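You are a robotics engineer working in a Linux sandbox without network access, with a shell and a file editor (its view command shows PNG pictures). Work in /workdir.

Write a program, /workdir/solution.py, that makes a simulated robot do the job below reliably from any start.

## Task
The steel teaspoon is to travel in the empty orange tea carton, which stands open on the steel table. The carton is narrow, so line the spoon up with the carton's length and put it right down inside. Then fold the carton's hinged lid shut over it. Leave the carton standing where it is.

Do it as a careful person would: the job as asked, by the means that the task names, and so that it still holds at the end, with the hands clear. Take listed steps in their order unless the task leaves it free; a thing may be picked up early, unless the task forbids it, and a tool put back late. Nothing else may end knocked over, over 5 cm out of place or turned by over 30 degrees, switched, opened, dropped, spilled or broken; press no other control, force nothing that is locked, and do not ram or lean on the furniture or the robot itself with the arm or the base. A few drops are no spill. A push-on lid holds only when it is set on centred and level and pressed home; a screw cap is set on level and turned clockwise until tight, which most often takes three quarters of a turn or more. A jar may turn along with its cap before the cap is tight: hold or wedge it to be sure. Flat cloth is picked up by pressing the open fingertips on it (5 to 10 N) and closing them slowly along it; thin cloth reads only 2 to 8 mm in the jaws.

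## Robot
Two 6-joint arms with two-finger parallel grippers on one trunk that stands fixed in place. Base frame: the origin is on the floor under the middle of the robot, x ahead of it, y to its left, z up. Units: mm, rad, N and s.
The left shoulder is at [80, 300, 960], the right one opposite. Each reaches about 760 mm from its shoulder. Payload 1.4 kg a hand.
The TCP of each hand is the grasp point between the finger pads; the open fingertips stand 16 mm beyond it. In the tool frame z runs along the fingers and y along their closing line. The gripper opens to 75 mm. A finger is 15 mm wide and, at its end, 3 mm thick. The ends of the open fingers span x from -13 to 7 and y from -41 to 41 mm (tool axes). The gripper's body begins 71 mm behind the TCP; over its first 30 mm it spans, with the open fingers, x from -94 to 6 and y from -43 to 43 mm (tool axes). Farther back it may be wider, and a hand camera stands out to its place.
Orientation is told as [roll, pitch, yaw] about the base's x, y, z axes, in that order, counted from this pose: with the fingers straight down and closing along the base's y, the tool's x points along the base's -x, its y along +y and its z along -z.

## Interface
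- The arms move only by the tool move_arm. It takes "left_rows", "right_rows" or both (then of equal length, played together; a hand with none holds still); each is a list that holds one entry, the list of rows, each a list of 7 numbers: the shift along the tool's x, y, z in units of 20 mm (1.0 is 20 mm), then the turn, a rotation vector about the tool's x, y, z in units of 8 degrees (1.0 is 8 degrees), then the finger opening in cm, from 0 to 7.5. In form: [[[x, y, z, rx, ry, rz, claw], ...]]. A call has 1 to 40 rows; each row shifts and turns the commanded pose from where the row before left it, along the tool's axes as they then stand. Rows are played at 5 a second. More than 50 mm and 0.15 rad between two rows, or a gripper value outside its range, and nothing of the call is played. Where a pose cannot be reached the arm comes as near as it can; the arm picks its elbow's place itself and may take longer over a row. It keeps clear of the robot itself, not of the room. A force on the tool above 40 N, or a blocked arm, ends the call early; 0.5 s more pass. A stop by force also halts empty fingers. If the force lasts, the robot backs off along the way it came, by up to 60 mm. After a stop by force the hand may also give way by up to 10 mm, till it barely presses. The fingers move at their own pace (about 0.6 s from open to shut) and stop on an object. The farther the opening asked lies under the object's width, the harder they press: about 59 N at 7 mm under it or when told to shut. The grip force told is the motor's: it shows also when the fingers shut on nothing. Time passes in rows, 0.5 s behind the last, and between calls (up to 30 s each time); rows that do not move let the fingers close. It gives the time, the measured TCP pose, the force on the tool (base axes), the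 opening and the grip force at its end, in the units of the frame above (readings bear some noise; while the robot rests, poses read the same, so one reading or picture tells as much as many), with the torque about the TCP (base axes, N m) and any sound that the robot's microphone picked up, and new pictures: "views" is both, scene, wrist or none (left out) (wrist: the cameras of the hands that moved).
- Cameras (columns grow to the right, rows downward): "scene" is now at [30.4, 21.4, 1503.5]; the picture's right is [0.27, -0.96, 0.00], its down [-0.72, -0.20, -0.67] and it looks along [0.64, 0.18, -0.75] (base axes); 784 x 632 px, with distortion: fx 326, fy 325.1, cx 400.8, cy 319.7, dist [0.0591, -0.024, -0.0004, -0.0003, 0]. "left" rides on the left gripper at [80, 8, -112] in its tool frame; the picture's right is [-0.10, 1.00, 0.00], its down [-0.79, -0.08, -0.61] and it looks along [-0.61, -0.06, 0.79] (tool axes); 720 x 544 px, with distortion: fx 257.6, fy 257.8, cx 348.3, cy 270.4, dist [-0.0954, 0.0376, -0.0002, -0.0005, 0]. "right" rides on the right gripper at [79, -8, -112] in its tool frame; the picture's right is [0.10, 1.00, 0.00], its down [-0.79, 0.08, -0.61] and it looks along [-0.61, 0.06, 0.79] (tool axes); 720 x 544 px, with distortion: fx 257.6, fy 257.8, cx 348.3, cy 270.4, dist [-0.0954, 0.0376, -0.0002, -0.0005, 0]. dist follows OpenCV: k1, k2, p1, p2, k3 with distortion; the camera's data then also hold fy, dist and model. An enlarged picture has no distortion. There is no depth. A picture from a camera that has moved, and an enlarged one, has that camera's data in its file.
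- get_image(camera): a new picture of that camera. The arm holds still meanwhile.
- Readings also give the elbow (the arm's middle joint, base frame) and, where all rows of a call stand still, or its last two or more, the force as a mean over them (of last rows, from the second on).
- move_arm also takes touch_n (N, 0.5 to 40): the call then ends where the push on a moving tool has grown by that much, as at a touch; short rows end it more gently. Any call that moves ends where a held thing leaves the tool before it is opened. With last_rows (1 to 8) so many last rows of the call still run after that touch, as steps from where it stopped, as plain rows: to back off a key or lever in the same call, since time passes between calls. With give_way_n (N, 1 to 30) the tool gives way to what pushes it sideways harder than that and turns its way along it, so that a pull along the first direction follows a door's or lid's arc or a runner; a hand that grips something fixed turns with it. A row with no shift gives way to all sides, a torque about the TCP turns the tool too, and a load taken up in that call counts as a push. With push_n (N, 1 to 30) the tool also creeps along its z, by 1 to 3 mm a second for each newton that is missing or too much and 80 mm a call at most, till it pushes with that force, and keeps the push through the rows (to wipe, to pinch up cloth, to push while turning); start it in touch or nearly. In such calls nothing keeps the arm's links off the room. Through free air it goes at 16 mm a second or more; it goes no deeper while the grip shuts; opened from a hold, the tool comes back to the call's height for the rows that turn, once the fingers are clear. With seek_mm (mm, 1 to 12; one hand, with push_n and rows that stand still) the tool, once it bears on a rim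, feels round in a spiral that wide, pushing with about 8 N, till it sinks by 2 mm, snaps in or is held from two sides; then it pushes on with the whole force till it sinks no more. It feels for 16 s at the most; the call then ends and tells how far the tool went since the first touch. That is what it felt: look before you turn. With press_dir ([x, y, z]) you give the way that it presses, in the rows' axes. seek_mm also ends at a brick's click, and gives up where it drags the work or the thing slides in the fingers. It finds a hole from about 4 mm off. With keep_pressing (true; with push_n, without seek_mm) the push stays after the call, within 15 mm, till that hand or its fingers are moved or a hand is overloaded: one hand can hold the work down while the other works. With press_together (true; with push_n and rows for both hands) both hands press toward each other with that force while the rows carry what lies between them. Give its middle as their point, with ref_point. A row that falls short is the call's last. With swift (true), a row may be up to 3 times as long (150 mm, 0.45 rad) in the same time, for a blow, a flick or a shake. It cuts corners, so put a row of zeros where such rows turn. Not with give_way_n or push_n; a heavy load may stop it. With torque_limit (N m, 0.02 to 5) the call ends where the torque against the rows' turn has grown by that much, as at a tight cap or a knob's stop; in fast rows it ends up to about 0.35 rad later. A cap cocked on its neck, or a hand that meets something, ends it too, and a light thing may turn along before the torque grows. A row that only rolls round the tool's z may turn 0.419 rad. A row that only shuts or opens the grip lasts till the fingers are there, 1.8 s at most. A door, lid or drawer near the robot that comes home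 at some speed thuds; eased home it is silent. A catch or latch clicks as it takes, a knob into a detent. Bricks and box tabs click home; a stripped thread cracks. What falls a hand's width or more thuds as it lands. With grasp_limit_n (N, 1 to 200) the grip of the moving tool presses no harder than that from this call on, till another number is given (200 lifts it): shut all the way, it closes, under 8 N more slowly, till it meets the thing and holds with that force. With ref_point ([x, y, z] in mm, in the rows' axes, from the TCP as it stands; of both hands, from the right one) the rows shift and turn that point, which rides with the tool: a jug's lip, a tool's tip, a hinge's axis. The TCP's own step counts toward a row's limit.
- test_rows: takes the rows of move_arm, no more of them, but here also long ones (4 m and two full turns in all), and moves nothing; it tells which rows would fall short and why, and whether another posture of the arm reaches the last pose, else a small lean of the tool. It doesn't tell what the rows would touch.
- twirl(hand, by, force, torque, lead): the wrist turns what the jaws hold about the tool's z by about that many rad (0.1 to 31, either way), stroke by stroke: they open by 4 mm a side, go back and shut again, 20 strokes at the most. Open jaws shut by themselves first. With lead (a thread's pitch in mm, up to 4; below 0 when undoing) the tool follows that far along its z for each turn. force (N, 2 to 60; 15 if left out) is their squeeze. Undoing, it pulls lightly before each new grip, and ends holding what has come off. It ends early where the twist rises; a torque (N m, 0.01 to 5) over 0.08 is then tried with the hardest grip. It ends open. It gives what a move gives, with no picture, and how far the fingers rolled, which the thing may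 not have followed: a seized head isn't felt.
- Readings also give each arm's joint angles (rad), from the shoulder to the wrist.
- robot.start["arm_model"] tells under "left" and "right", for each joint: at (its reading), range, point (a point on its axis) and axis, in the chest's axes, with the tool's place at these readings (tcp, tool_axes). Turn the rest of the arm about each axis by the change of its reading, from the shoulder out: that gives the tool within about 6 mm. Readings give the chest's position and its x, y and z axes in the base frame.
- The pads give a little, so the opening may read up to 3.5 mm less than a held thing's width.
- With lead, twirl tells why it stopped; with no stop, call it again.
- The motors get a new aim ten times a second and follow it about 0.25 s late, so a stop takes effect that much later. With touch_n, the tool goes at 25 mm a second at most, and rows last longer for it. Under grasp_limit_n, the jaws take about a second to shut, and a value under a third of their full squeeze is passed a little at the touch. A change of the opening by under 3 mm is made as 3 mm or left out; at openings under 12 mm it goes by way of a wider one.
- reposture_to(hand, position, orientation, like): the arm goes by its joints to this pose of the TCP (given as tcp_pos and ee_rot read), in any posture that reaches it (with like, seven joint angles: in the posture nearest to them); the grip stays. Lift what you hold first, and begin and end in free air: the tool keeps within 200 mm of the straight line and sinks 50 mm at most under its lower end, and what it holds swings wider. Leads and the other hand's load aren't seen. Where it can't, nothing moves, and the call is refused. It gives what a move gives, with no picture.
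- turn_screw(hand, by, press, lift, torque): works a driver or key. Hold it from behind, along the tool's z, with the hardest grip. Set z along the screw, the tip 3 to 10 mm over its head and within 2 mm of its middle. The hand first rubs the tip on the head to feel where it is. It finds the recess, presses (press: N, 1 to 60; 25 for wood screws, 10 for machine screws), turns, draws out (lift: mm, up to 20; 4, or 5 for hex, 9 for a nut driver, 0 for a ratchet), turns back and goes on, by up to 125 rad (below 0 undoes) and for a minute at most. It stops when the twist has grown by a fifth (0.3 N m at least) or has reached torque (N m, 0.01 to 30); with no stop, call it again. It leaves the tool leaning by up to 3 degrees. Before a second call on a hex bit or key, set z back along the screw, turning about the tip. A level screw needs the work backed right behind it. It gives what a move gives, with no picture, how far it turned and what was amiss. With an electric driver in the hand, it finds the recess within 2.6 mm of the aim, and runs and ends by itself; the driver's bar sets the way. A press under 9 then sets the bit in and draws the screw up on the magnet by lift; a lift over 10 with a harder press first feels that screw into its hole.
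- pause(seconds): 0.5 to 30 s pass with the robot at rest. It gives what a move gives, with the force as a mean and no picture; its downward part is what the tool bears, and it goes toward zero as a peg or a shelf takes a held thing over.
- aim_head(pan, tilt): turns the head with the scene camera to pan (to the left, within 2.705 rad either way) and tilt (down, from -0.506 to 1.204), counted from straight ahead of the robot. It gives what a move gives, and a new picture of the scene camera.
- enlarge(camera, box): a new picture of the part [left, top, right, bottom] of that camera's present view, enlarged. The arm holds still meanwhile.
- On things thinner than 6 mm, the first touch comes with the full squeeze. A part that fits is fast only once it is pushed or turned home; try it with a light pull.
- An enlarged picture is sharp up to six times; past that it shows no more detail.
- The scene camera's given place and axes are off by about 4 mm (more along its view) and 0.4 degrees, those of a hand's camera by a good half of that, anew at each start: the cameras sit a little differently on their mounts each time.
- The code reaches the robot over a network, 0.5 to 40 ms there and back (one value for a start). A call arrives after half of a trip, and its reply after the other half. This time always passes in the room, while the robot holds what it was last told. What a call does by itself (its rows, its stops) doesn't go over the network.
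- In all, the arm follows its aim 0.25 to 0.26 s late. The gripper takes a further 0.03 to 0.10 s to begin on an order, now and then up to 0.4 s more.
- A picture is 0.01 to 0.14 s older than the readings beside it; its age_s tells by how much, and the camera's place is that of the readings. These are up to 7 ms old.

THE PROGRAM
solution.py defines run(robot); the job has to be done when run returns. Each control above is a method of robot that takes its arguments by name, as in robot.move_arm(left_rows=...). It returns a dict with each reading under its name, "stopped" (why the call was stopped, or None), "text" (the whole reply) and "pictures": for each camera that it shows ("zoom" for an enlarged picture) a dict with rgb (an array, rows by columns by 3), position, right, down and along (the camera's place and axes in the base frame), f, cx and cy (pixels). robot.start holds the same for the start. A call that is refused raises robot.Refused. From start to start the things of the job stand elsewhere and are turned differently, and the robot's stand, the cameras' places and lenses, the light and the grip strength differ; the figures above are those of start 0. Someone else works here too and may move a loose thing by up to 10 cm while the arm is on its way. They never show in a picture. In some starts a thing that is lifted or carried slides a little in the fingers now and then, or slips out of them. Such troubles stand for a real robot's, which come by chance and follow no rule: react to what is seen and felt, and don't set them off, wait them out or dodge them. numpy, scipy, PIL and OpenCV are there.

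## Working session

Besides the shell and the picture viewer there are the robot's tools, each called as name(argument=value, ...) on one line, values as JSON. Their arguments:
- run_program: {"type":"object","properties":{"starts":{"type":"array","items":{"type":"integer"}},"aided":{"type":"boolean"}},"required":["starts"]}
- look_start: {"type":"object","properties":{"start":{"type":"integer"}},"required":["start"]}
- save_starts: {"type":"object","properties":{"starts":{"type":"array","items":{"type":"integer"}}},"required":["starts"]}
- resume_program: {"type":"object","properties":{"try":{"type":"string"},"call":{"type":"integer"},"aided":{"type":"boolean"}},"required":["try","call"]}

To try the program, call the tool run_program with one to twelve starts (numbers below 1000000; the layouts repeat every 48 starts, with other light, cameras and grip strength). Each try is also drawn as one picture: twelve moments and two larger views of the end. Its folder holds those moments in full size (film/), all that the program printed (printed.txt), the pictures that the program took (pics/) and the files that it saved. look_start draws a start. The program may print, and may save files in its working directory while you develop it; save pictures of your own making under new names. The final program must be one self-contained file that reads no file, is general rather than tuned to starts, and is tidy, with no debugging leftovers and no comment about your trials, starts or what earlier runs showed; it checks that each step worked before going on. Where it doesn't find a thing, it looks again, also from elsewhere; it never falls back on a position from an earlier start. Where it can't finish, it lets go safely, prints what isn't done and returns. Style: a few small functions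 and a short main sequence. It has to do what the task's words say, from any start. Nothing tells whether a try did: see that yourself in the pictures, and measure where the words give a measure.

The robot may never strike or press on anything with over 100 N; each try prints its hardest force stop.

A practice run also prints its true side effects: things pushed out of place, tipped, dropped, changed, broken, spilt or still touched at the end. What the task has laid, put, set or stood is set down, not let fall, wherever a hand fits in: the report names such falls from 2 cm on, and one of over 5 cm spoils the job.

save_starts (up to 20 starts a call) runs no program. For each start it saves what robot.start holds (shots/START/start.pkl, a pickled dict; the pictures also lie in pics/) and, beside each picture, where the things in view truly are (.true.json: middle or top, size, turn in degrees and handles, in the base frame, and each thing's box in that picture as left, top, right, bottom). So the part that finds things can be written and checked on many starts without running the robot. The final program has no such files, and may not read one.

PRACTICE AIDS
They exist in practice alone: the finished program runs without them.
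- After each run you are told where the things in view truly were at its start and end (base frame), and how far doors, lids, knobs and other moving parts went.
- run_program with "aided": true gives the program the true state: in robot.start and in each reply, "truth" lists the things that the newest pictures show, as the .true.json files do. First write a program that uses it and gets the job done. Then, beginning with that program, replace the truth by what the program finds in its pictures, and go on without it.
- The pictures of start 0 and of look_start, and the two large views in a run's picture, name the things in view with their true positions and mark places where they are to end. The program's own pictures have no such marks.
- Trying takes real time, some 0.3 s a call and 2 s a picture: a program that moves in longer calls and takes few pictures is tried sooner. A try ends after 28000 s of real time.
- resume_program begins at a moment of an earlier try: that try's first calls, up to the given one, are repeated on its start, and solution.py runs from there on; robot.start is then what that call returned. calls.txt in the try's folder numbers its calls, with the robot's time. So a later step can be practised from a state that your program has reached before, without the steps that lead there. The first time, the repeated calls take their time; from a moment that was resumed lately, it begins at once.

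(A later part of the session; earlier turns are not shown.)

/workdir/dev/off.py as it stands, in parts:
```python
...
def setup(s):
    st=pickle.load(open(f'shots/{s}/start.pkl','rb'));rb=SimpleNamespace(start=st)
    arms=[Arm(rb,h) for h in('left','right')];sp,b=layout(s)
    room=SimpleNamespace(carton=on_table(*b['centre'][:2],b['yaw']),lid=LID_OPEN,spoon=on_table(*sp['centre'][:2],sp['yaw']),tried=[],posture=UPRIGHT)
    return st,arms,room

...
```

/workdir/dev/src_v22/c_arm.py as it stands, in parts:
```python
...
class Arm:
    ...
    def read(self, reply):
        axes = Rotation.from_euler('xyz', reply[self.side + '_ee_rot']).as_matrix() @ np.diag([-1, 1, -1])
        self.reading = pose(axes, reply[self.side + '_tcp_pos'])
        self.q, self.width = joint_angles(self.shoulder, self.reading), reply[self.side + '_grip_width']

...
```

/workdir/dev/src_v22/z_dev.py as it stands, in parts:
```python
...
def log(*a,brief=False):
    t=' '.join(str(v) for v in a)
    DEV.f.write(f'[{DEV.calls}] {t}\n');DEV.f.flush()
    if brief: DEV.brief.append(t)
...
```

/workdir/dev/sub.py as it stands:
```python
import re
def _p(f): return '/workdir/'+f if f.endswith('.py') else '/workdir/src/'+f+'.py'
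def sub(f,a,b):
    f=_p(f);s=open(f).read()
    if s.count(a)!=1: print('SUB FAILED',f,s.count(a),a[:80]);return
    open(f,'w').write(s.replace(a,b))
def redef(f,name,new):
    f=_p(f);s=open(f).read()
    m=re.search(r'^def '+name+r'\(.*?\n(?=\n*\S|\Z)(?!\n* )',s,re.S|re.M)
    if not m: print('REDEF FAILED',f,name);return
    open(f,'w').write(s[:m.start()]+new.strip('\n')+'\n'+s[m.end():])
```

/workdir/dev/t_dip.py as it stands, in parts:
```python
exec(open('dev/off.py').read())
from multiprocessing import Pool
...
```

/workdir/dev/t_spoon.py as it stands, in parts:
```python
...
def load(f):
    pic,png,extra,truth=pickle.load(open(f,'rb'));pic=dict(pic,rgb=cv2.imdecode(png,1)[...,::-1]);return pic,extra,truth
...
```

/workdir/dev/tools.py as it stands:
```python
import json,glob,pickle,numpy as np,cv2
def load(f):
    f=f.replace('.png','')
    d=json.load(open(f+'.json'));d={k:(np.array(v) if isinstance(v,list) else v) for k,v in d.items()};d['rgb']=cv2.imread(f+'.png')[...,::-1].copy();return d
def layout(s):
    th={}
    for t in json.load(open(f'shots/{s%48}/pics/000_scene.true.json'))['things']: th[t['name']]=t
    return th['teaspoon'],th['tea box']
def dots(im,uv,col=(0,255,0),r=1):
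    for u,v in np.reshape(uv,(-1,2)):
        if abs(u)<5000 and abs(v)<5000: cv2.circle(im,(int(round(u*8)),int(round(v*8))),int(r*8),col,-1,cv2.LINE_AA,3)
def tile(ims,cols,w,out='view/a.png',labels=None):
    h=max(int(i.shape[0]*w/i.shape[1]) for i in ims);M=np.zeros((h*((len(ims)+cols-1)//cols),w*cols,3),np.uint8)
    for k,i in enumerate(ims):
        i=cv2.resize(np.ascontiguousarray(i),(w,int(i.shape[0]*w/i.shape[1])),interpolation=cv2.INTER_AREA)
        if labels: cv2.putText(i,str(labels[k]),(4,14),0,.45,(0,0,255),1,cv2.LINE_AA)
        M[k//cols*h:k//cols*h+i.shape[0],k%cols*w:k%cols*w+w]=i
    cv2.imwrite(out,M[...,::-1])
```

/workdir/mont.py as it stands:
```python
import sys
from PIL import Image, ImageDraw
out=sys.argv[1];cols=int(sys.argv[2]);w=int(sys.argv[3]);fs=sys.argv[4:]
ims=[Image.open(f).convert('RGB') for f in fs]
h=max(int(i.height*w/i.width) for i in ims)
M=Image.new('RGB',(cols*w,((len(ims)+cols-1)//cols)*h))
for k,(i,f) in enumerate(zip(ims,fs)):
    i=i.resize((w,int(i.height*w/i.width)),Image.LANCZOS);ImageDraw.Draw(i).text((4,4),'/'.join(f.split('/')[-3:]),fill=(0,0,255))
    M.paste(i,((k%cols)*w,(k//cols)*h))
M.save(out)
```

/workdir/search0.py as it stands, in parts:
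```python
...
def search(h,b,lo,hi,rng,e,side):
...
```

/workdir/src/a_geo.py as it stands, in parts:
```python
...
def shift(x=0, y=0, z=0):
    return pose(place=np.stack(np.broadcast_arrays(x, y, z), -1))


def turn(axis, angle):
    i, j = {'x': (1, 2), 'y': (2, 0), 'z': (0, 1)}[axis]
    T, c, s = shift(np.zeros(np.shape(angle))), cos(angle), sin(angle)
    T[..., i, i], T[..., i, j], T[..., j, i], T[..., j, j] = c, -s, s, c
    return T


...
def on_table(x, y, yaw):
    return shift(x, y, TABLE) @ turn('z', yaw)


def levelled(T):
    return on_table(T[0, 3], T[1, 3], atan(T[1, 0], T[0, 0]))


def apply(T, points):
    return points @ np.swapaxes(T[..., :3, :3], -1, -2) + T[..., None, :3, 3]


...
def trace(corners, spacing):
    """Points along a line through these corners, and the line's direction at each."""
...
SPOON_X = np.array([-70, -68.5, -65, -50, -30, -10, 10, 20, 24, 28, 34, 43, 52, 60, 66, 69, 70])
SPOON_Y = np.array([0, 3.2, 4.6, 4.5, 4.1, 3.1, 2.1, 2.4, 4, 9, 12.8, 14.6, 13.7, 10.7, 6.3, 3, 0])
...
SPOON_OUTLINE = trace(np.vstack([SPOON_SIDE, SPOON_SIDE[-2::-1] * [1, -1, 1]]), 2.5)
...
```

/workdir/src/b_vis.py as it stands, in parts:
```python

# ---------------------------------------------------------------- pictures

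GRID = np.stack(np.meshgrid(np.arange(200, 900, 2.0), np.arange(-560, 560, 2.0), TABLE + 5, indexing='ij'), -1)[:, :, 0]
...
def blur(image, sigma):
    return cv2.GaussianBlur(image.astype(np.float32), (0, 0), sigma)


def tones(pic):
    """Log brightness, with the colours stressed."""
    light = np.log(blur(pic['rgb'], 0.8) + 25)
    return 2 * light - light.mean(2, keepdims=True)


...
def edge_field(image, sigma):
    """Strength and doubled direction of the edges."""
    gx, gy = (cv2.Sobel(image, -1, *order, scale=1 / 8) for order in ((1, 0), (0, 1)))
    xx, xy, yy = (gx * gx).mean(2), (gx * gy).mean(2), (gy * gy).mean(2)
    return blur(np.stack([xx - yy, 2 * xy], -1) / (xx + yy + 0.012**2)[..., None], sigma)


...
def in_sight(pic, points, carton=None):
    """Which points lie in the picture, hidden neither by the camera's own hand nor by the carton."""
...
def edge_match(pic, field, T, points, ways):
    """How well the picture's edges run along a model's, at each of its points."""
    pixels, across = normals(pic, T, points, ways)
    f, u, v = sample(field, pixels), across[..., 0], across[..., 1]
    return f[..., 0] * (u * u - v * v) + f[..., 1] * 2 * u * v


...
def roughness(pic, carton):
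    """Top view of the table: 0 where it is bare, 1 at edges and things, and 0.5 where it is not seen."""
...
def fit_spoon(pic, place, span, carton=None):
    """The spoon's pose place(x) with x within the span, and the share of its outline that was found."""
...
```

run_program(starts=[25,46,45,42], aided=true)

```text
start 25: the program ran to its end; ended at 1080 s after 713 calls; force stops 0; side effects: none; picture: runs/025_start25/film.png
truly, at the start (base frame, mm): teaspoon middle [458.0, -65.0, 911.0], turned -17.0 degrees; tea box middle [650.0, 70.0, 954.0], turned 150.0 degrees; tea box lid middle [631.0, 38.0, 1036.0], turned to 105.0 degrees (shut 0.0, open 105.0); red jar lid middle [566.0, 400.0, 907.0], turned -90.0 degrees; can opener head middle [345.0, 643.0, 917.0], slid to -0.0 (shut 0.0, open 100.0)
truly, at the end (base frame, mm): teaspoon middle [509.0, 34.0, 911.0], turned 134.0 degrees; tea box middle [650.0, 70.0, 954.0], turned 150.0 degrees; tea box lid middle [631.0, 38.0, 1036.0], turned to 105.0 degrees (shut 0.0, open 105.0); red jar lid middle [566.0, 400.0, 907.0], turned -90.0 degrees
truly, parts that move: tea box lid turns from 0 (shut) to 105 (open) degrees: 105 at the start, 105 to 105 on the way, 105 at the end; can opener head slides from 0 (shut) to 100 (open) mm: -0 at the start, -0 to -0 on the way, -0 at the end; can opener crank turns from 0 (shut) to 360 (open) degrees: 0 at the start, 0 to 0 on the way, 0 at the end; silver drive wheel turns from 0 (shut) to 360 (open) degrees: 0 at the start, 0 to 0 on the way, 0 at the end
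cpu 67 calls 713

start 46: the program ran to its end; ended at 923 s after 644 calls; force stops 1, the hardest at 40 N; side effects: none; picture: runs/025_start46/film.png
truly, at the start (base frame, mm): teaspoon middle [506.0, 20.0, 911.0], turned -62.0 degrees; tea box middle [651.0, 207.0, 954.0], turned -112.0 degrees; tea box lid middle [685.0, 193.0, 1036.0], turned to 105.0 degrees (shut 0.0, open 105.0); dish brush middle [465.0, -540.0, 733.0], turned -87.0 degrees; red jar lid middle [548.0, 612.0, 907.0], turned -90.0 degrees; can opener head middle [245.0, 693.0, 917.0], slid to -0.0 (shut 0.0, open 100.0)
truly, at the end (base frame, mm): teaspoon middle [455.0, -111.0, 911.0], turned -41.0 degrees; tea box middle [651.0, 207.0, 954.0], turned -112.0 degrees; tea box lid middle [685.0, 193.0, 1036.0], turned to 105.0 degrees (shut 0.0, open 105.0)
truly, parts that move: tea box lid turns from 0 (shut) to 105 (open) degrees: 105 at the start, 105 to 105 on the way, 105 at the end; can opener head slides from 0 (shut) to 100 (open) mm: -0 at the start, -0 to -0 on the way, -0 at the end; tap lever turns from 0 (shut) to 42 (open) degrees: 0 at the start, 0 to 0 on the way, 0 at the end; tap temperature knob turns from 0 (shut) to 90 (open) degrees: -0 at the start, -0 to -0 on the way, -0 at the end; tap spout turns from 0 (shut) to 140 (open) degrees: 0 at the start, 0 to 0 on the way, 0 at the end
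STOP stopped in row 1 (right hand): the force on the tool passed its limit at 40 N (the readings are from after the stop); the commanded pose is now the measured one | cpu 94 calls 644

start 45: the program ran to its end; ended at 1145 s after 788 calls; force stops 0; side effects: none; picture: runs/025_start45/film.png
truly, at the start (base frame, mm): teaspoon middle [514.0, -61.0, 911.0], turned -108.0 degrees; tea box middle [610.0, 122.0, 954.0], turned -94.0 degrees; tea box lid middle [647.0, 119.0, 1036.0], turned to 105.0 degrees (shut 0.0, open 105.0); red jar lid middle [581.0, 450.0, 907.0], turned -90.0 degrees; can opener head middle [395.0, 693.0, 917.0], slid to -0.0 (shut 0.0, open 100.0); can opener crank middle [303.0, 693.0, 1017.0], turned to 0.0 degrees (shut 0.0, open 360.0)
truly, at the end (base frame, mm): teaspoon middle [531.0, -160.0, 911.0], turned -121.0 degrees; tea box middle [610.0, 122.0, 954.0], turned -94.0 degrees; tea box lid middle [647.0, 119.0, 1036.0], turned to 105.0 degrees (shut 0.0, open 105.0); red jar lid middle [581.0, 450.0, 907.0], turned -90.0 degrees; can opener crank middle [303.0, 693.0, 1017.0], turned to 0.0 degrees (shut 0.0, open 360.0)
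truly, parts that move: tea box lid turns from 0 (shut) to 105 (open) degrees: 105 at the start, 105 to 105 on the way, 105 at the end; can opener head slides from 0 (shut) to 100 (open) mm: -0 at the start, -0 to -0 on the way, -0 at the end; can opener crank turns from 0 (shut) to 360 (open) degrees: 0 at the start, 0 to 0 on the way, 0 at the end
cpu 67 calls 788

start 42: the program ran to its end; ended at 881 s after 578 calls; force stops 0; side effects: none; picture: runs/025_start42/film.png
truly, at the start (base frame, mm): teaspoon middle [479.0, -99.0, 911.0], turned -73.0 degrees; tea box middle [709.0, 45.0, 954.0], turned 86.0 degrees; tea box lid middle [672.0, 48.0, 1036.0], turned to 105.0 degrees (shut 0.0, open 105.0); can opener head middle [295.0, 593.0, 917.0], slid to -0.0 (shut 0.0, open 100.0); red jar lid middle [598.0, 428.0, 907.0], turned -90.0 degrees
truly, at the end (base frame, mm): teaspoon middle [453.0, 27.0, 911.0], turned 12.0 degrees; tea box middle [709.0, 45.0, 954.0], turned 86.0 degrees; tea box lid middle [672.0, 48.0, 1036.0], turned to 105.0 degrees (shut 0.0, open 105.0); can opener crank middle [203.0, 593.0, 1017.0], turned to 0.0 degrees (shut 0.0, open 360.0); can opener head middle [295.0, 593.0, 917.0], slid to -0.0 (shut 0.0, open 100.0); red jar lid middle [598.0, 428.0, 907.0], turned -90.0 degrees
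truly, parts that move: tea box lid turns from 0 (shut) to 105 (open) degrees: 105 at the start, 105 to 105 on the way, 105 at the end; can opener head slides from 0 (shut) to 100 (open) mm: -0 at the start, -0 to -0 on the way, -0 at the end; can opener crank turns from 0 (shut) to 360 (open) degrees: 0 at the start, 0 to 0 on the way, 0 at the end; silver drive wheel turns from 0 (shut) to 360 (open) degrees: 0 at the start, 0 to 0 on the way, 0 at the end
cpu 59 calls 578
```

```bash
cd /workdir; cat > dev/stat2.py <<'E'
import sys;a=sys.argv[1];sys.argv=['',a]
src=open('dev/stat_pinch.py').read().split("rows.sort")[0];exec(src)
from collections import defaultdict
G=defaultdict(list)
for r in rows:
    G[(r['s'],'rolled' if abs(r['roll'])>9 else 'flat  ','lean' if abs(r['lean'])>8 else 'none')].append(f"{r['w']}{'U' if r['up'] else ''}" if r['w']>3 else f"[{r['w']} p{r['p']} l{r['lean']} r{r['roll']:.0f} {r['run'][-2:]}{r['arm']}]")
for k in sorted(G): print(k,len(G[k]),' '.join(G[k]))
E
python dev/stat2.py 25; grep -B6 -A1 'STOP stopped in row 1 (right hand): the force' runs/025_start46/log.txt | cut -c1-200; cat runs/025_*/log.txt | grep '\] !' | cut -d' ' -f2- | sort | uniq -c
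```

```text
(-57, 'flat  ', 'lean') 1 [1.0 p32 l-11 r-5 45r]
(-57, 'flat  ', 'none') 21 8.3 8.3 8.0 8.3 8.3 8.3 8.0 8.3 8.2 8.0 [-1 p32 l-4 r-5 45r] [1.8 p32 l7 r-3 45r] 8.4 8.0 [1.8 p32 l8 r1 45r] 8.0 [0.0 p-32 l-1 r-1 46l] [-1 p32 l0 r1 46r] 8.0 [-1 p-32 l0 r-3 46l] 8.4
(-57, 'rolled', 'lean') 3 8.0 [-1 p0 l-11 r-14 42l] 8.4
(-57, 'rolled', 'none') 3 7.8 [-1 p-32 l0 r15 42r] [-1 p-24 l0 r14 46r]
(-42, 'flat  ', 'none') 18 7.3 7.3 7.6 7.4 7.5 7.5 7.5 7.4 7.3 7.3 7.7 7.7 7.3 7.2 7.6 7.6 7.6 7.2
(-42, 'rolled', 'lean') 2 [0.0 p-32 l-21 r-18 25r] 7.3
(-42, 'rolled', 'none') 8 7.1 7.6 7.3 [-1 p-24 l0 r15 42l] 7.4 7.0 7.0 [1.4 p32 l0 r-15 45r]
(-33, 'flat  ', 'none') 24 6.9 7.0 6.9 6.9 7.1 6.7 7.1 6.9 6.9 7.2 6.7 7.0 7.0 6.7 7.0 7.3 7.0 6.6 6.8 6.8 7.2 7.2 6.8 7.2
(-33, 'rolled', 'lean') 1 [1.5 p-8 l19 r23 46r]
(-33, 'rolled', 'none') 7 6.9 [-1 p-32 l0 r16 42l] 7.0 6.6 6.6 [1.8 p32 l7 r-15 45r] [1.8 p32 l0 r-14 45r]
(1, 'flat  ', 'none') 1 5.6
(1, 'rolled', 'none') 2 5.2 5.6
[255]    mv r 3 [457.0, -40.0, 929.0] miss [0.1, 0.1, 0.5] 0.1 F [-3.0, -3.0, -0.0] w 1.5  
[256]    mv r 3 [457.0, -40.0, 926.0] miss [0.9, 0.6, 5.4] 0.6 F [-2.0, -1.0, 2.0] w 1.5  
[257]    mv r 2 [457.0, -40.0, 926.0] miss [1.2, 0.8, 8.1] 1.0 F [-2.0, -1.0, 4.0] w 1.5  
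[258]    mv r 2 [457.0, -40.0, 925.0] miss [1.4, 1.0, 11.0] 1.3 F [-3.0, -2.0, 3.0] w 1.5  
[258] touch [5.4, 5.2, 5.1] tool axes [1.3, -1.2, -5.0, 0.5, 0.3, 0.1]
[259]    mv r 3 [457.0, -40.0, 918.0] miss [0.8, 0.9, 3.8] 0.5 F [0.0, 0.0, 0.0] w 22.4 stopped in row 1 (right hand): the force on the tool passed its limit at 40 N (the readings are from after the s
[259] STOP stopped in row 1 (right hand): the force on the tool passed its limit at 40 N (the readings are from after the stop); the commanded pose is now the measured one
[259] ! the right arm was stopped in row 1 (right hand): the force on the tool passed its limit at 40 N (the readings are from after the stop); the commanded pose is now the measured one
      1 ! the right arm was stopped in row 1 (right hand): the force on the tool passed its limit at 40 N (the readings are from after the stop); the commanded pose is now the measured one
      6 ! the spoon is not where it was
      2 ! the spoon lies beyond this grip
     12 ! the spoon slipped
      2 ! the spoon was not caught
```

```bash
cd /workdir && grep -B1 'not where it was' runs/025_*/log.txt | grep spoon.wrist | cut -c1-170; python dev/stat_pinch.py 25 | awk '{r=$11<0?-$11:$11; if (r>9) print}' | grep -v ' s-57' | cut -c1-90; grep -h 'spoon wrist' runs/02[2-5]_*/log.txt | awk '{print $5}' | sort | uniq -c | awk '{printf "%s:%s ",$2,$1}'; echo;  grep -h 'spoon head' runs/02[2-5]_*/log.txt | awk '{print $5}' | sort | uniq -c | awk '{printf "%s:%s ",$2,$1}'
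```

```text
runs/025_start46/log.txt-[174] spoon wrist o47 q0.50 [0.5] [513.6, -335.4] err [6.9, -282.3, -4.5] yaw -125.8 tilt est 15 true 155
runs/025_start46/log.txt-[182] spoon wrist o49 q0.47 [0.47] [489.7, -51.8] err [-10.9, 1.7, -4.5] yaw -8.4 tilt est 155 true 155
runs/025_start46/log.txt-[190] spoon wrist o51 q0.50 [0.5] [491.1, -52.1] err [-9.9, 1.2, -4.5] yaw -7.5 tilt est 158 true 155
runs/025_start46/log.txt-[206] spoon wrist o59 q0.48 [0.48] [785.0, -445.9] err [279.3, -398.5, 8.2] yaw -53.1 tilt est 19 true 155
runs/025_start46/log.txt-[220] spoon wrist o65 q0.56 [0.56] [494.4, -47.5] err [-7.3, 5.4, -3.4] yaw -4.5 tilt est 165 true 155
runs/025_start46/log.txt-[228] spoon wrist o67 q0.53 [0.53] [485.6, -45.4] err [-15.1, 8.1, 5.3] yaw -8.1 tilt est 156 true 155
025_start45 P r f0 s1 p32 k0 lean 0 roll -17 (13)  w 5.6 (2.8, -1.1)
025_start45 P r f0 s1 p32 k0 lean 7 roll -19 (13)  w 5.2 (1.4, -2.7)
025_start45 P r f0 s-42 p32 k0 lean 12 roll 15 (18)  w 7.3 (3.4, 0.6)
025_start25 P r f180 s-42 p-32 k0 lean -21 roll -18 (13)  w 0.0 (-5.4, -0.4)
025_start46 P r f0 s-33 p-8 k0 lean 19 roll 23 (155) UP w 1.5 (-2.4, 0.4)
025_start25 P l f180 s-42 p24 k0 lean -7 roll -17 (13)  w 7.3 (5.7, -1.8)
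025_start42 P l f180 s-33 p-16 k0 lean 0 roll -14 (13)  w 6.6 (-1.5, -0.8)
025_start45 P r f0 s-33 p32 k0 lean 0 roll -14 (13)  w 1.8 (1.2, -2.8)
025_start25 P r f0 s-33 p-32 k0 lean 0 roll 14 (18)  w 6.9 (-0.5, -1.5)
025_start45 P r f0 s-42 p24 k0 lean 0 roll 14 (18)  w 7.0 (3.7, -1.1)
025_start45 P r f0 s-42 p32 k0 lean 0 roll -15 (13)  w 1.4 (1.7, -1.8)
025_start42 P l f180 s-42 p-24 k0 lean 0 roll 15 (18)  w -1 (-1.9, -3.4)
025_start42 P l f180 s-42 p-32 k0 lean 0 roll 15 (18)  w 7.4 (-0.8, -2.5)
025_start25 P r f180 s-42 p-24 k0 lean 0 roll 16 (18)  w 7.1 (-1.9, -1.3)
025_start42 P l f180 s-33 p-32 k0 lean 0 roll 16 (18)  w -1 (-1.4, -3.2)
025_start42 P l f180 s-33 p-32 k0 lean 0 roll -16 (13)  w 6.6 (-1.5, -2.9)
025_start25 P r f180 s-42 p-24 k0 lean 0 roll -17 (13)  w 7.6 (-5.4, 0.1)
025_start45 P r f0 s-42 p32 k0 lean 0 roll 17 (18)  w 7.0 (2.7, -2.5)
025_start42 P l f180 s-33 p-32 k0 lean 0 roll -19 (13)  w 7.0 (-4.1, -2.0)
025_start45 P r f0 s-33 p32 k0 lean 7 roll -15 (13)  w 1.8 (-1.3, 0.1)
q0.00:1 q0.21:1 q0.34:1 q0.37:1 q0.40:1 q0.47:1 q0.48:1 q0.49:1 q0.50:2 q0.53:1 q0.56:1 q0.60:1 q0.70:1 q0.72:1 q0.73:1 q0.74:4 q0.76:1 q0.77:3 q0.78:2 q0.79:6 q0.80:4 q0.81:5 q0.82:9 q0.83:6 q0.84:12 q0.85:14 q0.86:12 q0.87:12 q0.88:17 q0.89:11 q0.90:22 q0.91:15 q0.92:16 q0.93:10 q0.94:7 q0.95:7 q0.96:4 q0.97:1 q0.98:3 
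q0.23:2 q0.25:1 q0.27:1 q0.29:2 q0.30:1 q0.32:1 q0.34:2 q0.35:1 q0.37:3 q0.38:4 q0.39:2 q0.40:2 q0.42:2 q0.43:3 q0.44:1 q0.45:1 q0.46:3 q0.50:2 q0.52:1 q0.53:3 q0.54:2 q0.55:3 q0.56:2 q0.60:3 q0.61:1 q0.62:1 q0.63:1 q0.64:1 q0.65:1 q0.66:2 q0.67:2 q0.69:3 q0.70:3 q0.71:3 q0.72:3 q0.73:3 q0.74:4 q0.75:13 q0.76:8 q0.77:10 q0.78:7 q0.79:12 q0.80:18 q0.81:11 q0.82:15 q0.83:16 q0.84:9 q0.85:9 q0.86:8 q0.87:9 q0.88:2 q0.89:4 q0.90:5 q0.91:2 q0.93:2 
```

```bash
cd /workdir && grep -v ' mv ' runs/025_start46/log.txt | awk -F'[][]' '$2>=150 && $2<=262' | cut -c1-160; python - <<'E'
import pickle
for n in ('d47','d49','d67'):
    m,png,ex,tr=pickle.load(open(f'/workdir/runs/025_start46/{n}_spoon.pkl','rb'));print(tr['teaspoon'])
E
python mont.py view/a.png 3 520 runs/025_start46/o4[689]_spoon.jpg runs/025_start46/o5[89]_spoon.jpg runs/025_start46/o67_spoon.jpg
```

```text
[150] spoon head o33 q0.55 [0.52, 0.55] [493.1, -52.8] err [-8.4, 0.4, 3.0] yaw -1.2 tilt est 162 true 155
[151] spoon head o34 q0.38 [0.38, 0.37] [532.0, -328.5] err [25.4, -275.1, 2.0] yaw -126.7 tilt est 20 true 155
[152] spoon head o35 q0.43 [0.43, 0.42] [518.5, 557.4] err [20.7, 608.2, 2.0] yaw 144.3 tilt est 23 true 155
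[154] carton o36 q0.89 lid 105.0 [651.7, 212.6, 903.8] [-5.4, -1.5, -0.2, 0.0, 0.0, 0.7]
[156] spoon head o37 q0.53 [0.53, 0.52] [494.1, -47.4] err [-10.1, 3.0, 2.0] yaw -4.3 tilt est 14 true 155
[157] spoon head o38 q0.43 [0.43, 0.35] [532.1, -328.5] err [25.5, -275.0, 2.0] yaw -126.7 tilt est 20 true 155
[158] spoon head o39 q0.32 [0.29, 0.32] [519.0, 535.7] err [21.3, 586.8, 3.0] yaw -29.0 tilt est 160 true 155
[160] carton o40 q0.89 lid 105.0 [651.6, 212.6, 903.9] [-5.4, -1.5, -0.1, 0.0, 0.0, 0.7]
[162] spoon head o41 q0.53 [0.53, 0.53] [493.4, -53.4] err [-8.0, -0.1, 3.0] yaw -1.2 tilt est 160 true 155
[163] spoon head o42 q0.42 [0.42, 0.33] [532.1, -328.7] err [25.5, -275.1, 2.0] yaw -126.7 tilt est 22 true 155
[164] spoon head o43 q0.39 [0.39, 0.37] [510.5, 557.4] err [13.9, 608.7, 2.0] yaw -45.3 tilt est 12 true 155
[166] carton o44 q0.89 lid 105.0 [651.7, 212.6, 903.8] [-5.5, -1.4, -0.2, 0.0, 0.0, 0.7]
[168] spoon head o45 q0.54 [0.49, 0.54] [493.1, -53.0] err [-8.3, 0.3, 3.0] yaw -1.2 tilt est 160 true 155
[169] spoon head o46 q0.60 [0.6, 0.33] [537.0, -337.6] err [30.4, -285.5, 2.0] yaw -127.3 tilt est 9 true 155
[169] PICK 0 r f0 s-33 p16 l0 k0
[174] spoon wrist o47 q0.50 [0.5] [513.6, -335.4] err [6.9, -282.3, -4.5] yaw -125.8 tilt est 15 true 155
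[174] ! the spoon is not where it was
[177] spoon head o48 q0.63 [0.47, 0.63] [493.3, -53.1] err [-8.2, 0.2, 3.0] yaw -1.0 tilt est 161 true 155
[177] PICK 0 l f180 s-42 p-32 l0 k0
[182] spoon wrist o49 q0.47 [0.47] [489.7, -51.8] err [-10.9, 1.7, -4.5] yaw -8.4 tilt est 155 true 155
[182] ! the spoon is not where it was
[185] spoon head o50 q0.60 [0.48, 0.6] [493.0, -52.8] err [-8.4, 0.5, 3.0] yaw -1.3 tilt est 161 true 155
[185] PICK 0 l f180 s-42 p-24 l0 k0
[190] spoon wrist o51 q0.50 [0.5] [491.1, -52.1] err [-9.9, 1.2, -4.5] yaw -7.5 tilt est 158 true 155
[190] ! the spoon is not where it was
[193] spoon head o52 q0.53 [0.49, 0.53] [493.4, -53.3] err [-8.1, -0.0, 3.0] yaw -1.1 tilt est 161 true 155
[194] spoon head o53 q0.40 [0.4, 0.37] [532.0, -328.5] err [25.4, -275.2, 2.0] yaw -126.8 tilt est 19 true 155
[195] spoon head o54 q0.42 [0.42, 0.34] [443.5, -325.5] err [-62.4, -271.6, 2.0] yaw 34.4 tilt est 15 true 155
[197] carton o55 q0.89 lid 105.0 [651.7, 212.6, 903.9] [-5.4, -1.5, -0.1, 0.0, 0.0, 0.7]
[199] spoon head o56 q0.50 [0.47, 0.5] [491.7, -50.9] err [-9.8, 2.4, 3.0] yaw -1.2 tilt est 162 true 155
[200] spoon head o57 q0.38 [0.38, 0.35] [532.1, -328.6] err [25.5, -275.2, 2.0] yaw -126.8 tilt est 20 true 155
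[201] spoon head o58 q0.60 [0.6, 0.47] [786.4, -442.9] err [280.5, -395.3, 2.0] yaw -46.9 tilt est 17 true 155
[201] PICK 0 r f0 s-26 p0 l56 k0
[206] spoon wrist o59 q0.48 [0.48] [785.0, -445.9] err [279.3, -398.5, 8.2] yaw -53.1 tilt est 19 true 155
[206] ! the spoon is not where it was
[209] spoon head o60 q0.55 [0.5, 0.55] [492.7, -52.8] err [-8.6, 0.6, 3.0] yaw -1.5 tilt est 160 true 155
[210] spoon head o61 q0.34 [0.34, 0.32] [531.5, -328.8] err [24.8, -275.2, 2.0] yaw -126.9 tilt est 22 true 155
[211] spoon head o62 q0.46 [0.39, 0.46] [449.8, -333.7] err [-56.6, -278.9, 3.0] yaw 38.5 tilt est 157 true 155
[213] carton o63 q0.89 lid 105.0 [651.6, 212.6, 903.9] [-5.4, -1.5, -0.1, 0.0, 0.0, 0.7]
[215] spoon head o64 q0.62 [0.54, 0.62] [494.1, -53.5] err [-7.6, -0.4, 3.0] yaw -0.7 tilt est 164 true 155
[215] PICK 0 r f180 s-33 p0 l0 k0
[220] spoon wrist o65 q0.56 [0.56] [494.4, -47.5] err [-7.3, 5.4, -3.4] yaw -4.5 tilt est 165 true 155
[220] ! the spoon is not where it was
[223] spoon head o66 q0.56 [0.55, 0.56] [493.6, -53.1] err [-8.0, 0.0, 3.0] yaw -0.9 tilt est 162 true 155
[223] PICK 0 l f180 s-42 p-24 l0 k0
[228] spoon wrist o67 q0.53 [0.53] [485.6, -45.4] err [-15.1, 8.1, 5.3] yaw -8.1 tilt est 156 true 155
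[228] ! the spoon is not where it was
[231] spoon head o68 q0.56 [0.48, 0.56] [493.5, -53.0] err [-8.1, 0.2, 3.0] yaw -0.9 tilt est 163 true 155
[231] PICK 0 r f0 s-33 p-8 l0 k0
[236] spoon wrist o69 q0.70 [0.7] [499.8, -51.3] err [-1.2, 2.1, -3.3] yaw -2.4 tilt est 156 true 155
[236] ease 20 lean 19
[245] touch [1.5, -3.2, -3.3, -3.5] tool axes [-0.3, 1.9, 3.1, -0.5, 0.1, 0.0]
[249] touch [-3.1, -2.9, -3.4] tool axes [-0.3, 0.9, 3.2, -0.3, 0.3, 0.0]
[251] width 1.5
[258] touch [5.4, 5.2, 5.1] tool axes [1.3, -1.2, -5.0, 0.5, 0.3, 0.1]
[259] STOP stopped in row 1 (right hand): the force on the tool passed its limit at 40 N (the readings are from after the stop); the commanded pose is now the m
[259] ! the right arm was stopped in row 1 (right hand): the force on the tool passed its limit at 40 N (the readings are from after the stop); the commanded po
{'name': 'teaspoon', 'centre': [499.0, -55.0, 909.0], 'size': [140.0, 29.0, 14.0], 'yaw': -49.0, 'tilt': 155, 'foot_top_z': [889.0, 929.0], 'handles': [[487.0, -40.0, 907.0]]}
{'name': 'teaspoon', 'centre': [499.0, -55.0, 909.0], 'size': [140.0, 29.0, 14.0], 'yaw': -49.0, 'tilt': 155, 'foot_top_z': [889.0, 929.0], 'handles': [[487.0, -40.0, 907.0]]}
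{'name': 'teaspoon', 'centre': [499.0, -55.0, 909.0], 'size': [140.0, 29.0, 14.0], 'yaw': -49.0, 'tilt': 155, 'foot_top_z': [889.0, 929.0], 'handles': [[487.0, -40.0, 907.0]]}
```

View /workdir/view/a.png

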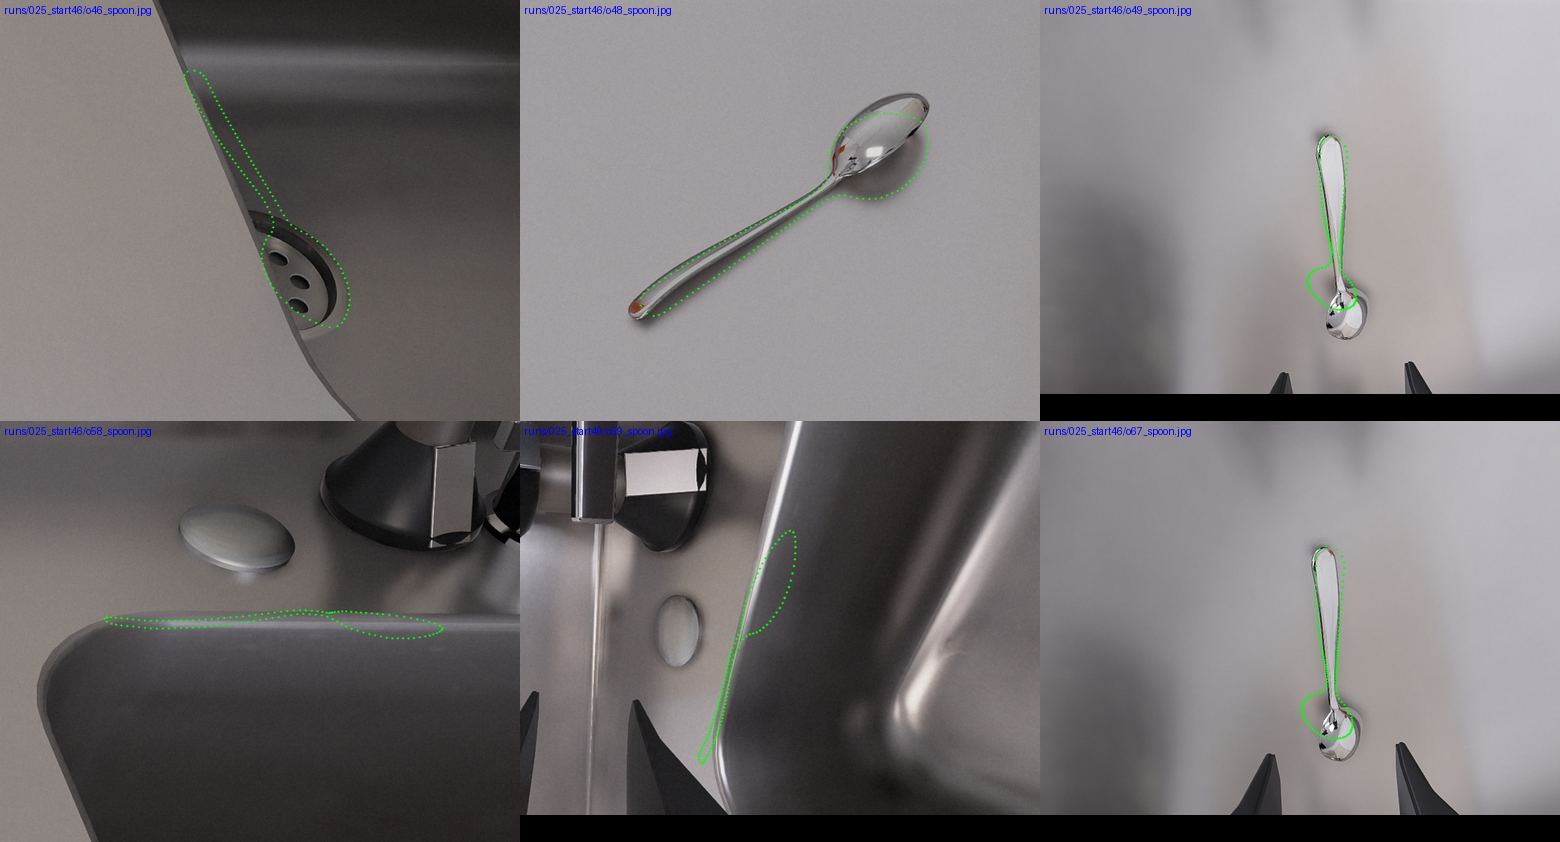

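```bash
cd /workdir && grep -h 'spoon head' runs/0*/log.txt | grep -o 'true [0-9]*$' | sort | uniq -c | tr '\n' ' '; echo; cat > dev/t_guess.py <<'E'
exec(open('dev/off.py').read())
from multiprocessing import Pool
def scored(rough, count):
    cells, yaws = np.stack(np.meshgrid(*[np.arange(-100, 101, 2.0)] * 2, indexing='ij'), -1), range(0, 360, 6)
    scores = []
    for yaw in yaws:
        x, y = np.moveaxis(cells @ turn('z', yaw)[:2, :2], -1, 0)
        off = np.maximum(abs(y) - np.interp(x, SPOON_X, SPOON_Y), abs(x) - 70)
        on, round_it = off < 1, abs(off - 19) < 7
        scores.append(cv2.filter2D(rough, -1, on / on.sum() - round_it / round_it.sum()))
    best, yaw = np.max(scores, 0), np.array(yaws)[np.argmax(scores, 0)]
    for _ in range(count):
        cell = np.unravel_index(best.argmax(), best.shape)
        yield on_table(*GRID[cell][:2], yaw[cell]),best[cell]
        best[norm(GRID - GRID[cell], axis=-1) < 70] = -1
def one(s):
    st,arms,room=setup(s);pic=st['pictures']['scene'];out=[]
    for T,sc in scored(roughness(pic,room.carton),3):
        out.append(f"{'*' if norm(T[:2,3]-room.spoon[:2,3])<30 else ''}{sc:.2f}/{norm(T[:2,3]-room.carton[:2,3]):.0f}")
    return f"{s}: "+' '.join(out)
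with Pool(2) as p:
    R=p.map(one,range(48))
for k in range(0,48,3): print(' | '.join(R[k:k+3]))
print(np.percentile([layout(s)[0]['centre'][1] for s in range(48)],[0,100]),np.percentile([layout(s)[0]['centre'][0] for s in range(48)],[0,100]),max(norm(np.subtract(layout(s)[0]['centre'],layout(s)[1]['centre'])[:2]) for s in range(48)))
E
python dev/t_guess.py
```

```text
    157 true 0      47 true 13      37 true 155       5 true 176      65 true 18      61 true 5 
0: *0.84/172 0.75/335 0.70/329 | 1: *0.92/279 0.74/510 0.72/290 | 2: *0.75/198 0.71/374 0.67/200
3: *0.90/274 0.77/435 0.73/431 | 4: *0.82/165 0.74/309 0.74/438 | 5: *0.83/228 0.73/630 0.71/345
6: 0.85/313 0.81/312 0.78/339 | 7: *0.90/275 0.72/485 0.70/184 | 8: *0.95/275 0.75/335 0.74/87
9: *0.86/261 0.74/637 0.70/383 | 10: *0.90/246 0.70/314 0.70/599 | 11: *0.81/320 0.74/483 0.70/352
12: *0.86/198 0.73/484 0.72/503 | 13: *0.90/284 0.70/591 0.68/342 | 14: *0.92/369 0.74/642 0.65/659
15: *0.84/324 0.77/600 0.72/609 | 16: 0.68/425 0.64/357 0.63/372 | 17: *0.81/240 0.75/548 0.72/480
18: *0.95/194 0.72/576 0.71/613 | 19: *0.86/414 0.73/576 0.70/195 | 20: *0.91/211 0.74/354 0.72/379
21: *0.85/285 0.73/459 0.69/441 | 22: *0.85/281 0.70/599 0.69/533 | 23: *0.94/352 0.70/394 0.69/587
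24: 0.65/481 0.65/309 0.64/288 | 25: *0.71/232 0.69/471 0.68/432 | 26: *0.90/273 0.76/251 0.71/507
27: *0.79/181 0.77/614 0.76/304 | 28: *0.83/306 0.71/330 0.70/365 | 29: *0.84/219 0.82/330 0.75/310
30: 0.79/331 0.77/320 *0.76/313 | 31: *0.78/356 0.72/499 0.72/222 | 32: *0.91/248 0.67/537 0.63/342
33: *0.80/189 0.73/455 0.72/281 | 34: *0.89/242 0.72/419 0.69/291 | 35: 0.79/242 0.73/561 0.70/279
36: *0.87/342 0.68/477 0.68/584 | 37: *0.87/211 0.71/529 0.66/256 | 38: *0.95/350 0.76/672 0.63/311
39: *0.83/223 0.73/528 0.73/530 | 40: *0.87/277 0.78/669 0.76/685 | 41: *0.92/220 0.74/635 0.71/278
42: *0.86/280 0.69/487 0.67/576 | 43: *0.92/188 0.73/390 0.71/202 | 44: *0.89/252 0.68/514 0.63/674
45: *0.86/208 0.76/538 0.71/357 | 46: *0.94/233 0.74/551 0.72/259 | 47: *0.83/178 0.78/444 0.69/447
[-287.   93.] [369. 770.] 416.9244535884169
```

```bash
cd /workdir && python - <<'E'
exec(open('dev/sub.py').read())
sub('dev/t_guess.py',"on, round_it = off < 1, abs(off - 19) < 7","on, round_it, beyond = off < 1, abs(off - 19) < 7, (abs(abs(x) - 95) < 15) & (abs(y) < 4)")
sub('dev/t_guess.py',"on / on.sum() - round_it / round_it.sum()","on / on.sum() - round_it / round_it.sum() - beyond / beyond.sum()")
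sub('dev/t_guess.py',"np.arange(-100, 101, 2.0)","np.arange(-110, 111, 2.0)")
sub('dev/t_guess.py',"for k in range(0,48,3): print(' | '.join(R[k:k+3]))","for k in range(0,48,4): print(' | '.join(R[k:k+4]))")
sub('dev/t_guess.py',"/{norm(T[:2,3]-room.carton[:2,3]):.0f}","")
E
python dev/t_guess.py; python mont.py view/a.png 3 520 shots/6/pics/*scene.png shots/35/pics/*scene.png shots/30/pics/*scene.png
```

```text
0: *0.68 0.61 0.60 | 1: *0.92 0.62 0.58 | 2: 0.56 0.56 0.54 | 3: *0.89 0.58 0.54
4: 0.62 0.58 0.57 | 5: *0.82 0.57 0.56 | 6: 0.54 0.52 0.52 | 7: *0.90 0.60 0.58
8: *0.88 0.56 0.56 | 9: *0.85 0.56 0.55 | 10: *0.88 0.60 0.56 | 11: *0.68 0.64 0.56
12: *0.82 0.62 0.62 | 13: *0.89 0.55 0.54 | 14: *0.89 0.57 0.54 | 15: *0.84 0.60 0.59
16: 0.61 0.58 0.54 | 17: *0.77 0.62 0.57 | 18: *0.94 0.62 0.58 | 19: *0.86 0.58 0.58
20: *0.90 0.62 0.60 | 21: *0.85 0.57 0.53 | 22: *0.84 0.60 0.55 | 23: *0.92 0.58 0.53
24: 0.58 0.51 0.50 | 25: 0.55 0.54 0.50 | 26: *0.89 0.61 0.56 | 27: 0.56 0.54 0.54
28: *0.79 0.62 0.61 | 29: *0.80 0.60 0.52 | 30: 0.57 0.55 0.54 | 31: 0.64 0.63 0.61
32: *0.89 0.56 0.52 | 33: *0.80 0.59 0.59 | 34: *0.88 0.60 0.58 | 35: 0.63 0.55 0.53
36: *0.85 0.63 0.62 | 37: *0.79 0.60 0.56 | 38: *0.92 0.61 0.54 | 39: *0.77 0.70 0.58
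40: *0.86 0.63 0.63 | 41: *0.91 0.55 0.54 | 42: *0.84 0.65 0.58 | 43: *0.91 0.62 0.58
44: *0.88 0.55 0.53 | 45: *0.85 0.55 0.52 | 46: *0.93 0.64 0.60 | 47: *0.65 0.58 0.54
[-287.   93.] [369. 770.] 416.9244535884169
```

View /workdir/view/a.png

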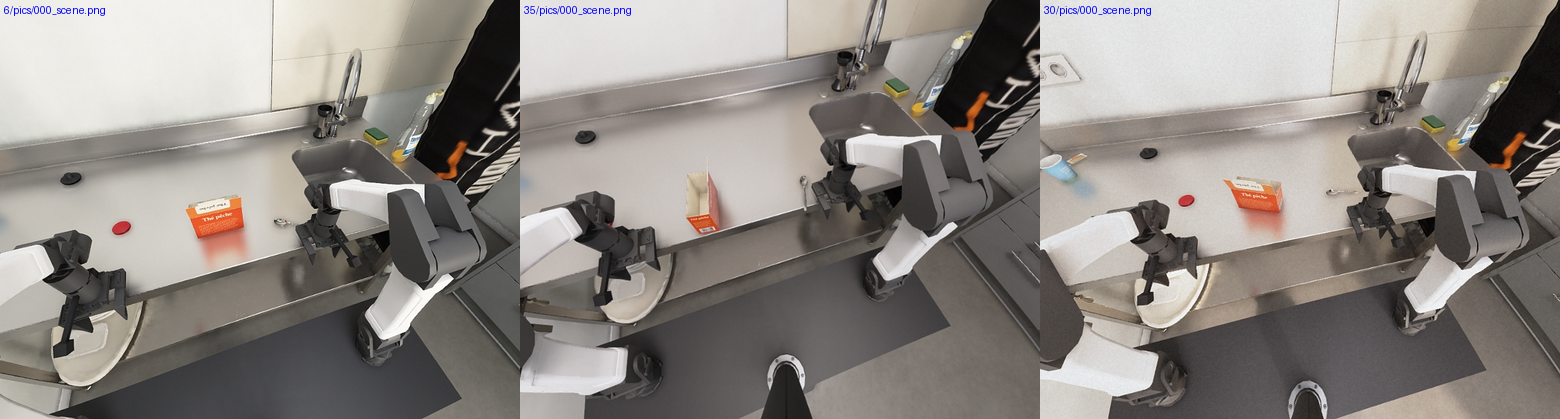

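```bash
cd /workdir && cat > dev/t_spec.py <<'E'
exec(open('dev/off.py').read())
import glob,re
from multiprocessing import Pool
cv2.setNumThreads(1)
def resting(roll):
    size=abs((roll+180)%360-180)
    return shift(z=np.interp(size,[20,155,180],[7,5,8]))@turn('y',np.interp(size,[20,155,180],[0,-3,3.7]))@turn('x',roll)@shift(z=-7)
def one(a):
    f,true,tilt=a
    meta,png,extra,truth=pickle.load(open(f,'rb'));pic=dict(meta,rgb=cv2.imdecode(png,1)[...,::-1].copy())
    frame=levelled(extra['T']@shift(z=7));out=[]
    image=tones(pic)
    if 'tool' in pic: image-=0.8*blur(image,3)
    field=edge_field(image,1.2)
    for roll,span in ((0,18),(180,6),(155,4),(205,4)):
        def place(x): return frame @ shift(*x.T[:3]) @ turn('z', x.T[3]) @ resting(roll+x.T[4])
        S,q=fit_spoon(pic,place,np.array([25,18,5 if 'tool' in pic else .1,14,span]),extra['carton'])
        seen=in_sight(pic,apply(S,SPOON_OUTLINE[0]),extra['carton']);P,W=SPOON_OUTLINE[0][seen],SPOON_OUTLINE[1][seen]
        if len(P)<30: out.append((0,0,0,0));continue
        m=np.average(edge_match(pic,field,S,P,W),weights=1+4*abs(W[:,1]))
        c=max(edge_match(pic,field,S,*trace([(-78,y,2),(-102,y,2)],3)).mean() for y in range(-6,7,2))
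        out.append((q,m,c,seen.mean()))
    return f,'tool' in pic,true,tilt,np.array(out)
jobs=[];r=np.random.default_rng(0)
for f in sorted(glob.glob('runs/02[0-9]_*/log.txt')):
    for l in open(f):
        m=re.search(r'spoon (head|wrist) o(\d+) q(\S+) \[(.*?)\].*err \[(.*?)\].*true (\d+)',l)
        if not m or m[4].count(',')==3: continue
        e=norm([float(v) for v in m[5].split(',')][:2]);t=int(m[6])
        if 30<e<120: continue
        if e<30 and t<90 and float(m[3])>0.75 and r.random()<0.75: continue
        jobs.append((f[:-7]+f'd{m[2]}_spoon.pkl',e<30,t))
print(len(jobs))
with Pool(2) as p: R=p.map(one,jobs)
pickle.dump(R,open('dev/spec.pkl','wb'))
E
time python dev/t_spec.py; cat > dev/t_spec2.py <<'E'
import pickle,numpy as np
R=pickle.load(open('dev/spec.pkl','rb'))
for name,fn in (('q',lambda o:o[:,0]),('m',lambda o:o[:,1]),('q+m',lambda o:(o[:,0]+o[:,1])/2),('q-c',lambda o:o[:,0]-0.25*np.maximum(o[:,2]-.1,0)),('q+m-c',lambda o:(o[:,0]+o[:,1])/2-0.25*np.maximum(o[:,2]-.1,0))):
    for w in (False,True):
        T=np.sort([fn(o).max() for f,wr,t,ti,o in R if wr==w and t]);F=np.sort([fn(o).max() for f,wr,t,ti,o in R if wr==w and not t])
        cls=lambda ti:[0] if ti<90 else [1] if ti>170 else [2,3]
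        D=np.sort([fn(o)[cls(ti)].max()-np.delete(fn(o),cls(ti)).max() for f,wr,t,ti,o in R if wr==w and t and ti<90])
        U=np.sort([fn(o)[cls(ti)].max()-np.delete(fn(o),cls(ti)).max() for f,wr,t,ti,o in R if wr==w and t and ti>90])
        print(name,'wrist' if w else 'head',len(T),T[:5].round(2),len(F),F[-4:].round(2),'upright margin',D[:4].round(2),'up',U[:3].round(2))
print([(f[5:],o[:,0].round(2).tolist()) for f,wr,t,ti,o in R if ti==155 and t][::3])
E
python dev/t_spec2.py
```

```text
262
q head 103 [0.63 0.63 0.63 0.63 0.64] 54 [0.52 0.56 0.56 0.57] upright margin [-0.02  0.02  0.03  0.06] up [0.06 0.08 0.09]
q wrist 101 [0.75 0.78 0.79 0.79 0.8 ] 4 [0.   0.56 0.59 0.7 ] upright margin [-0.1  -0.09 -0.07 -0.06] up [-0.1   0.05  0.06]
m head 103 [0.55 0.57 0.57 0.58 0.58] 54 [0.37 0.4  0.4  0.49] upright margin [0.   0.04 0.05 0.06] up [0.08 0.12 0.12]
m wrist 101 [0.45 0.45 0.46 0.46 0.51] 4 [0.   0.3  0.45 0.65] upright margin [-0.    0.    0.01  0.01] up [-0.01  0.01  0.03]
q+m head 103 [0.63 0.63 0.64 0.64 0.64] 54 [0.44 0.44 0.44 0.52] upright margin [0.05 0.06 0.06 0.08] up [0.11 0.12 0.12]
q+m wrist 101 [0.65 0.65 0.66 0.66 0.66] 4 [0.   0.45 0.5  0.67] upright margin [-0.04 -0.03 -0.02 -0.01] up [-0.05  0.03  0.07]
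q-c head 103 [0.63 0.63 0.63 0.63 0.64] 54 [0.51 0.52 0.52 0.56] upright margin [-0.02  0.02  0.03  0.07] up [0.07 0.08 0.09]
q-c wrist 101 [0.62 0.63 0.69 0.7  0.73] 4 [0.   0.39 0.52 0.55] upright margin [-0.1  -0.09 -0.07 -0.06] up [-0.12  0.06  0.08]
q+m-c head 103 [0.63 0.63 0.64 0.64 0.64] 54 [0.44 0.44 0.44 0.5 ] upright margin [0.05 0.06 0.06 0.09] up [0.12 0.12 0.12]
q+m-c wrist 101 [0.49 0.53 0.55 0.56 0.58] 4 [0.   0.26 0.47 0.52] upright margin [-0.04 -0.04 -0.02 -0.02] up [-0.06  0.02  0.08]
[('025_start46/d17_spoon.pkl', [0.5, 0.55, 0.67, 0.58]), ('025_start46/d29_spoon.pkl', [0.49, 0.54, 0.66, 0.51]), ('025_start46/d41_spoon.pkl', [0.52, 0.54, 0.77, 0.5]), ('025_start46/d49_spoon.pkl', [0.62, 0.52, 0.86, 0.53]), ('025_start46/d52_spoon.pkl', [0.5, 0.57, 0.63, 0.59]), ('025_start46/d64_spoon.pkl', [0.54, 0.55, 0.64, 0.5]), ('025_start46/d67_spoon.pkl', [0.67, 0.48, 0.84, 0.55])]
real	2m23.849s
user	4m25.099s
sys	0m19.125s
```

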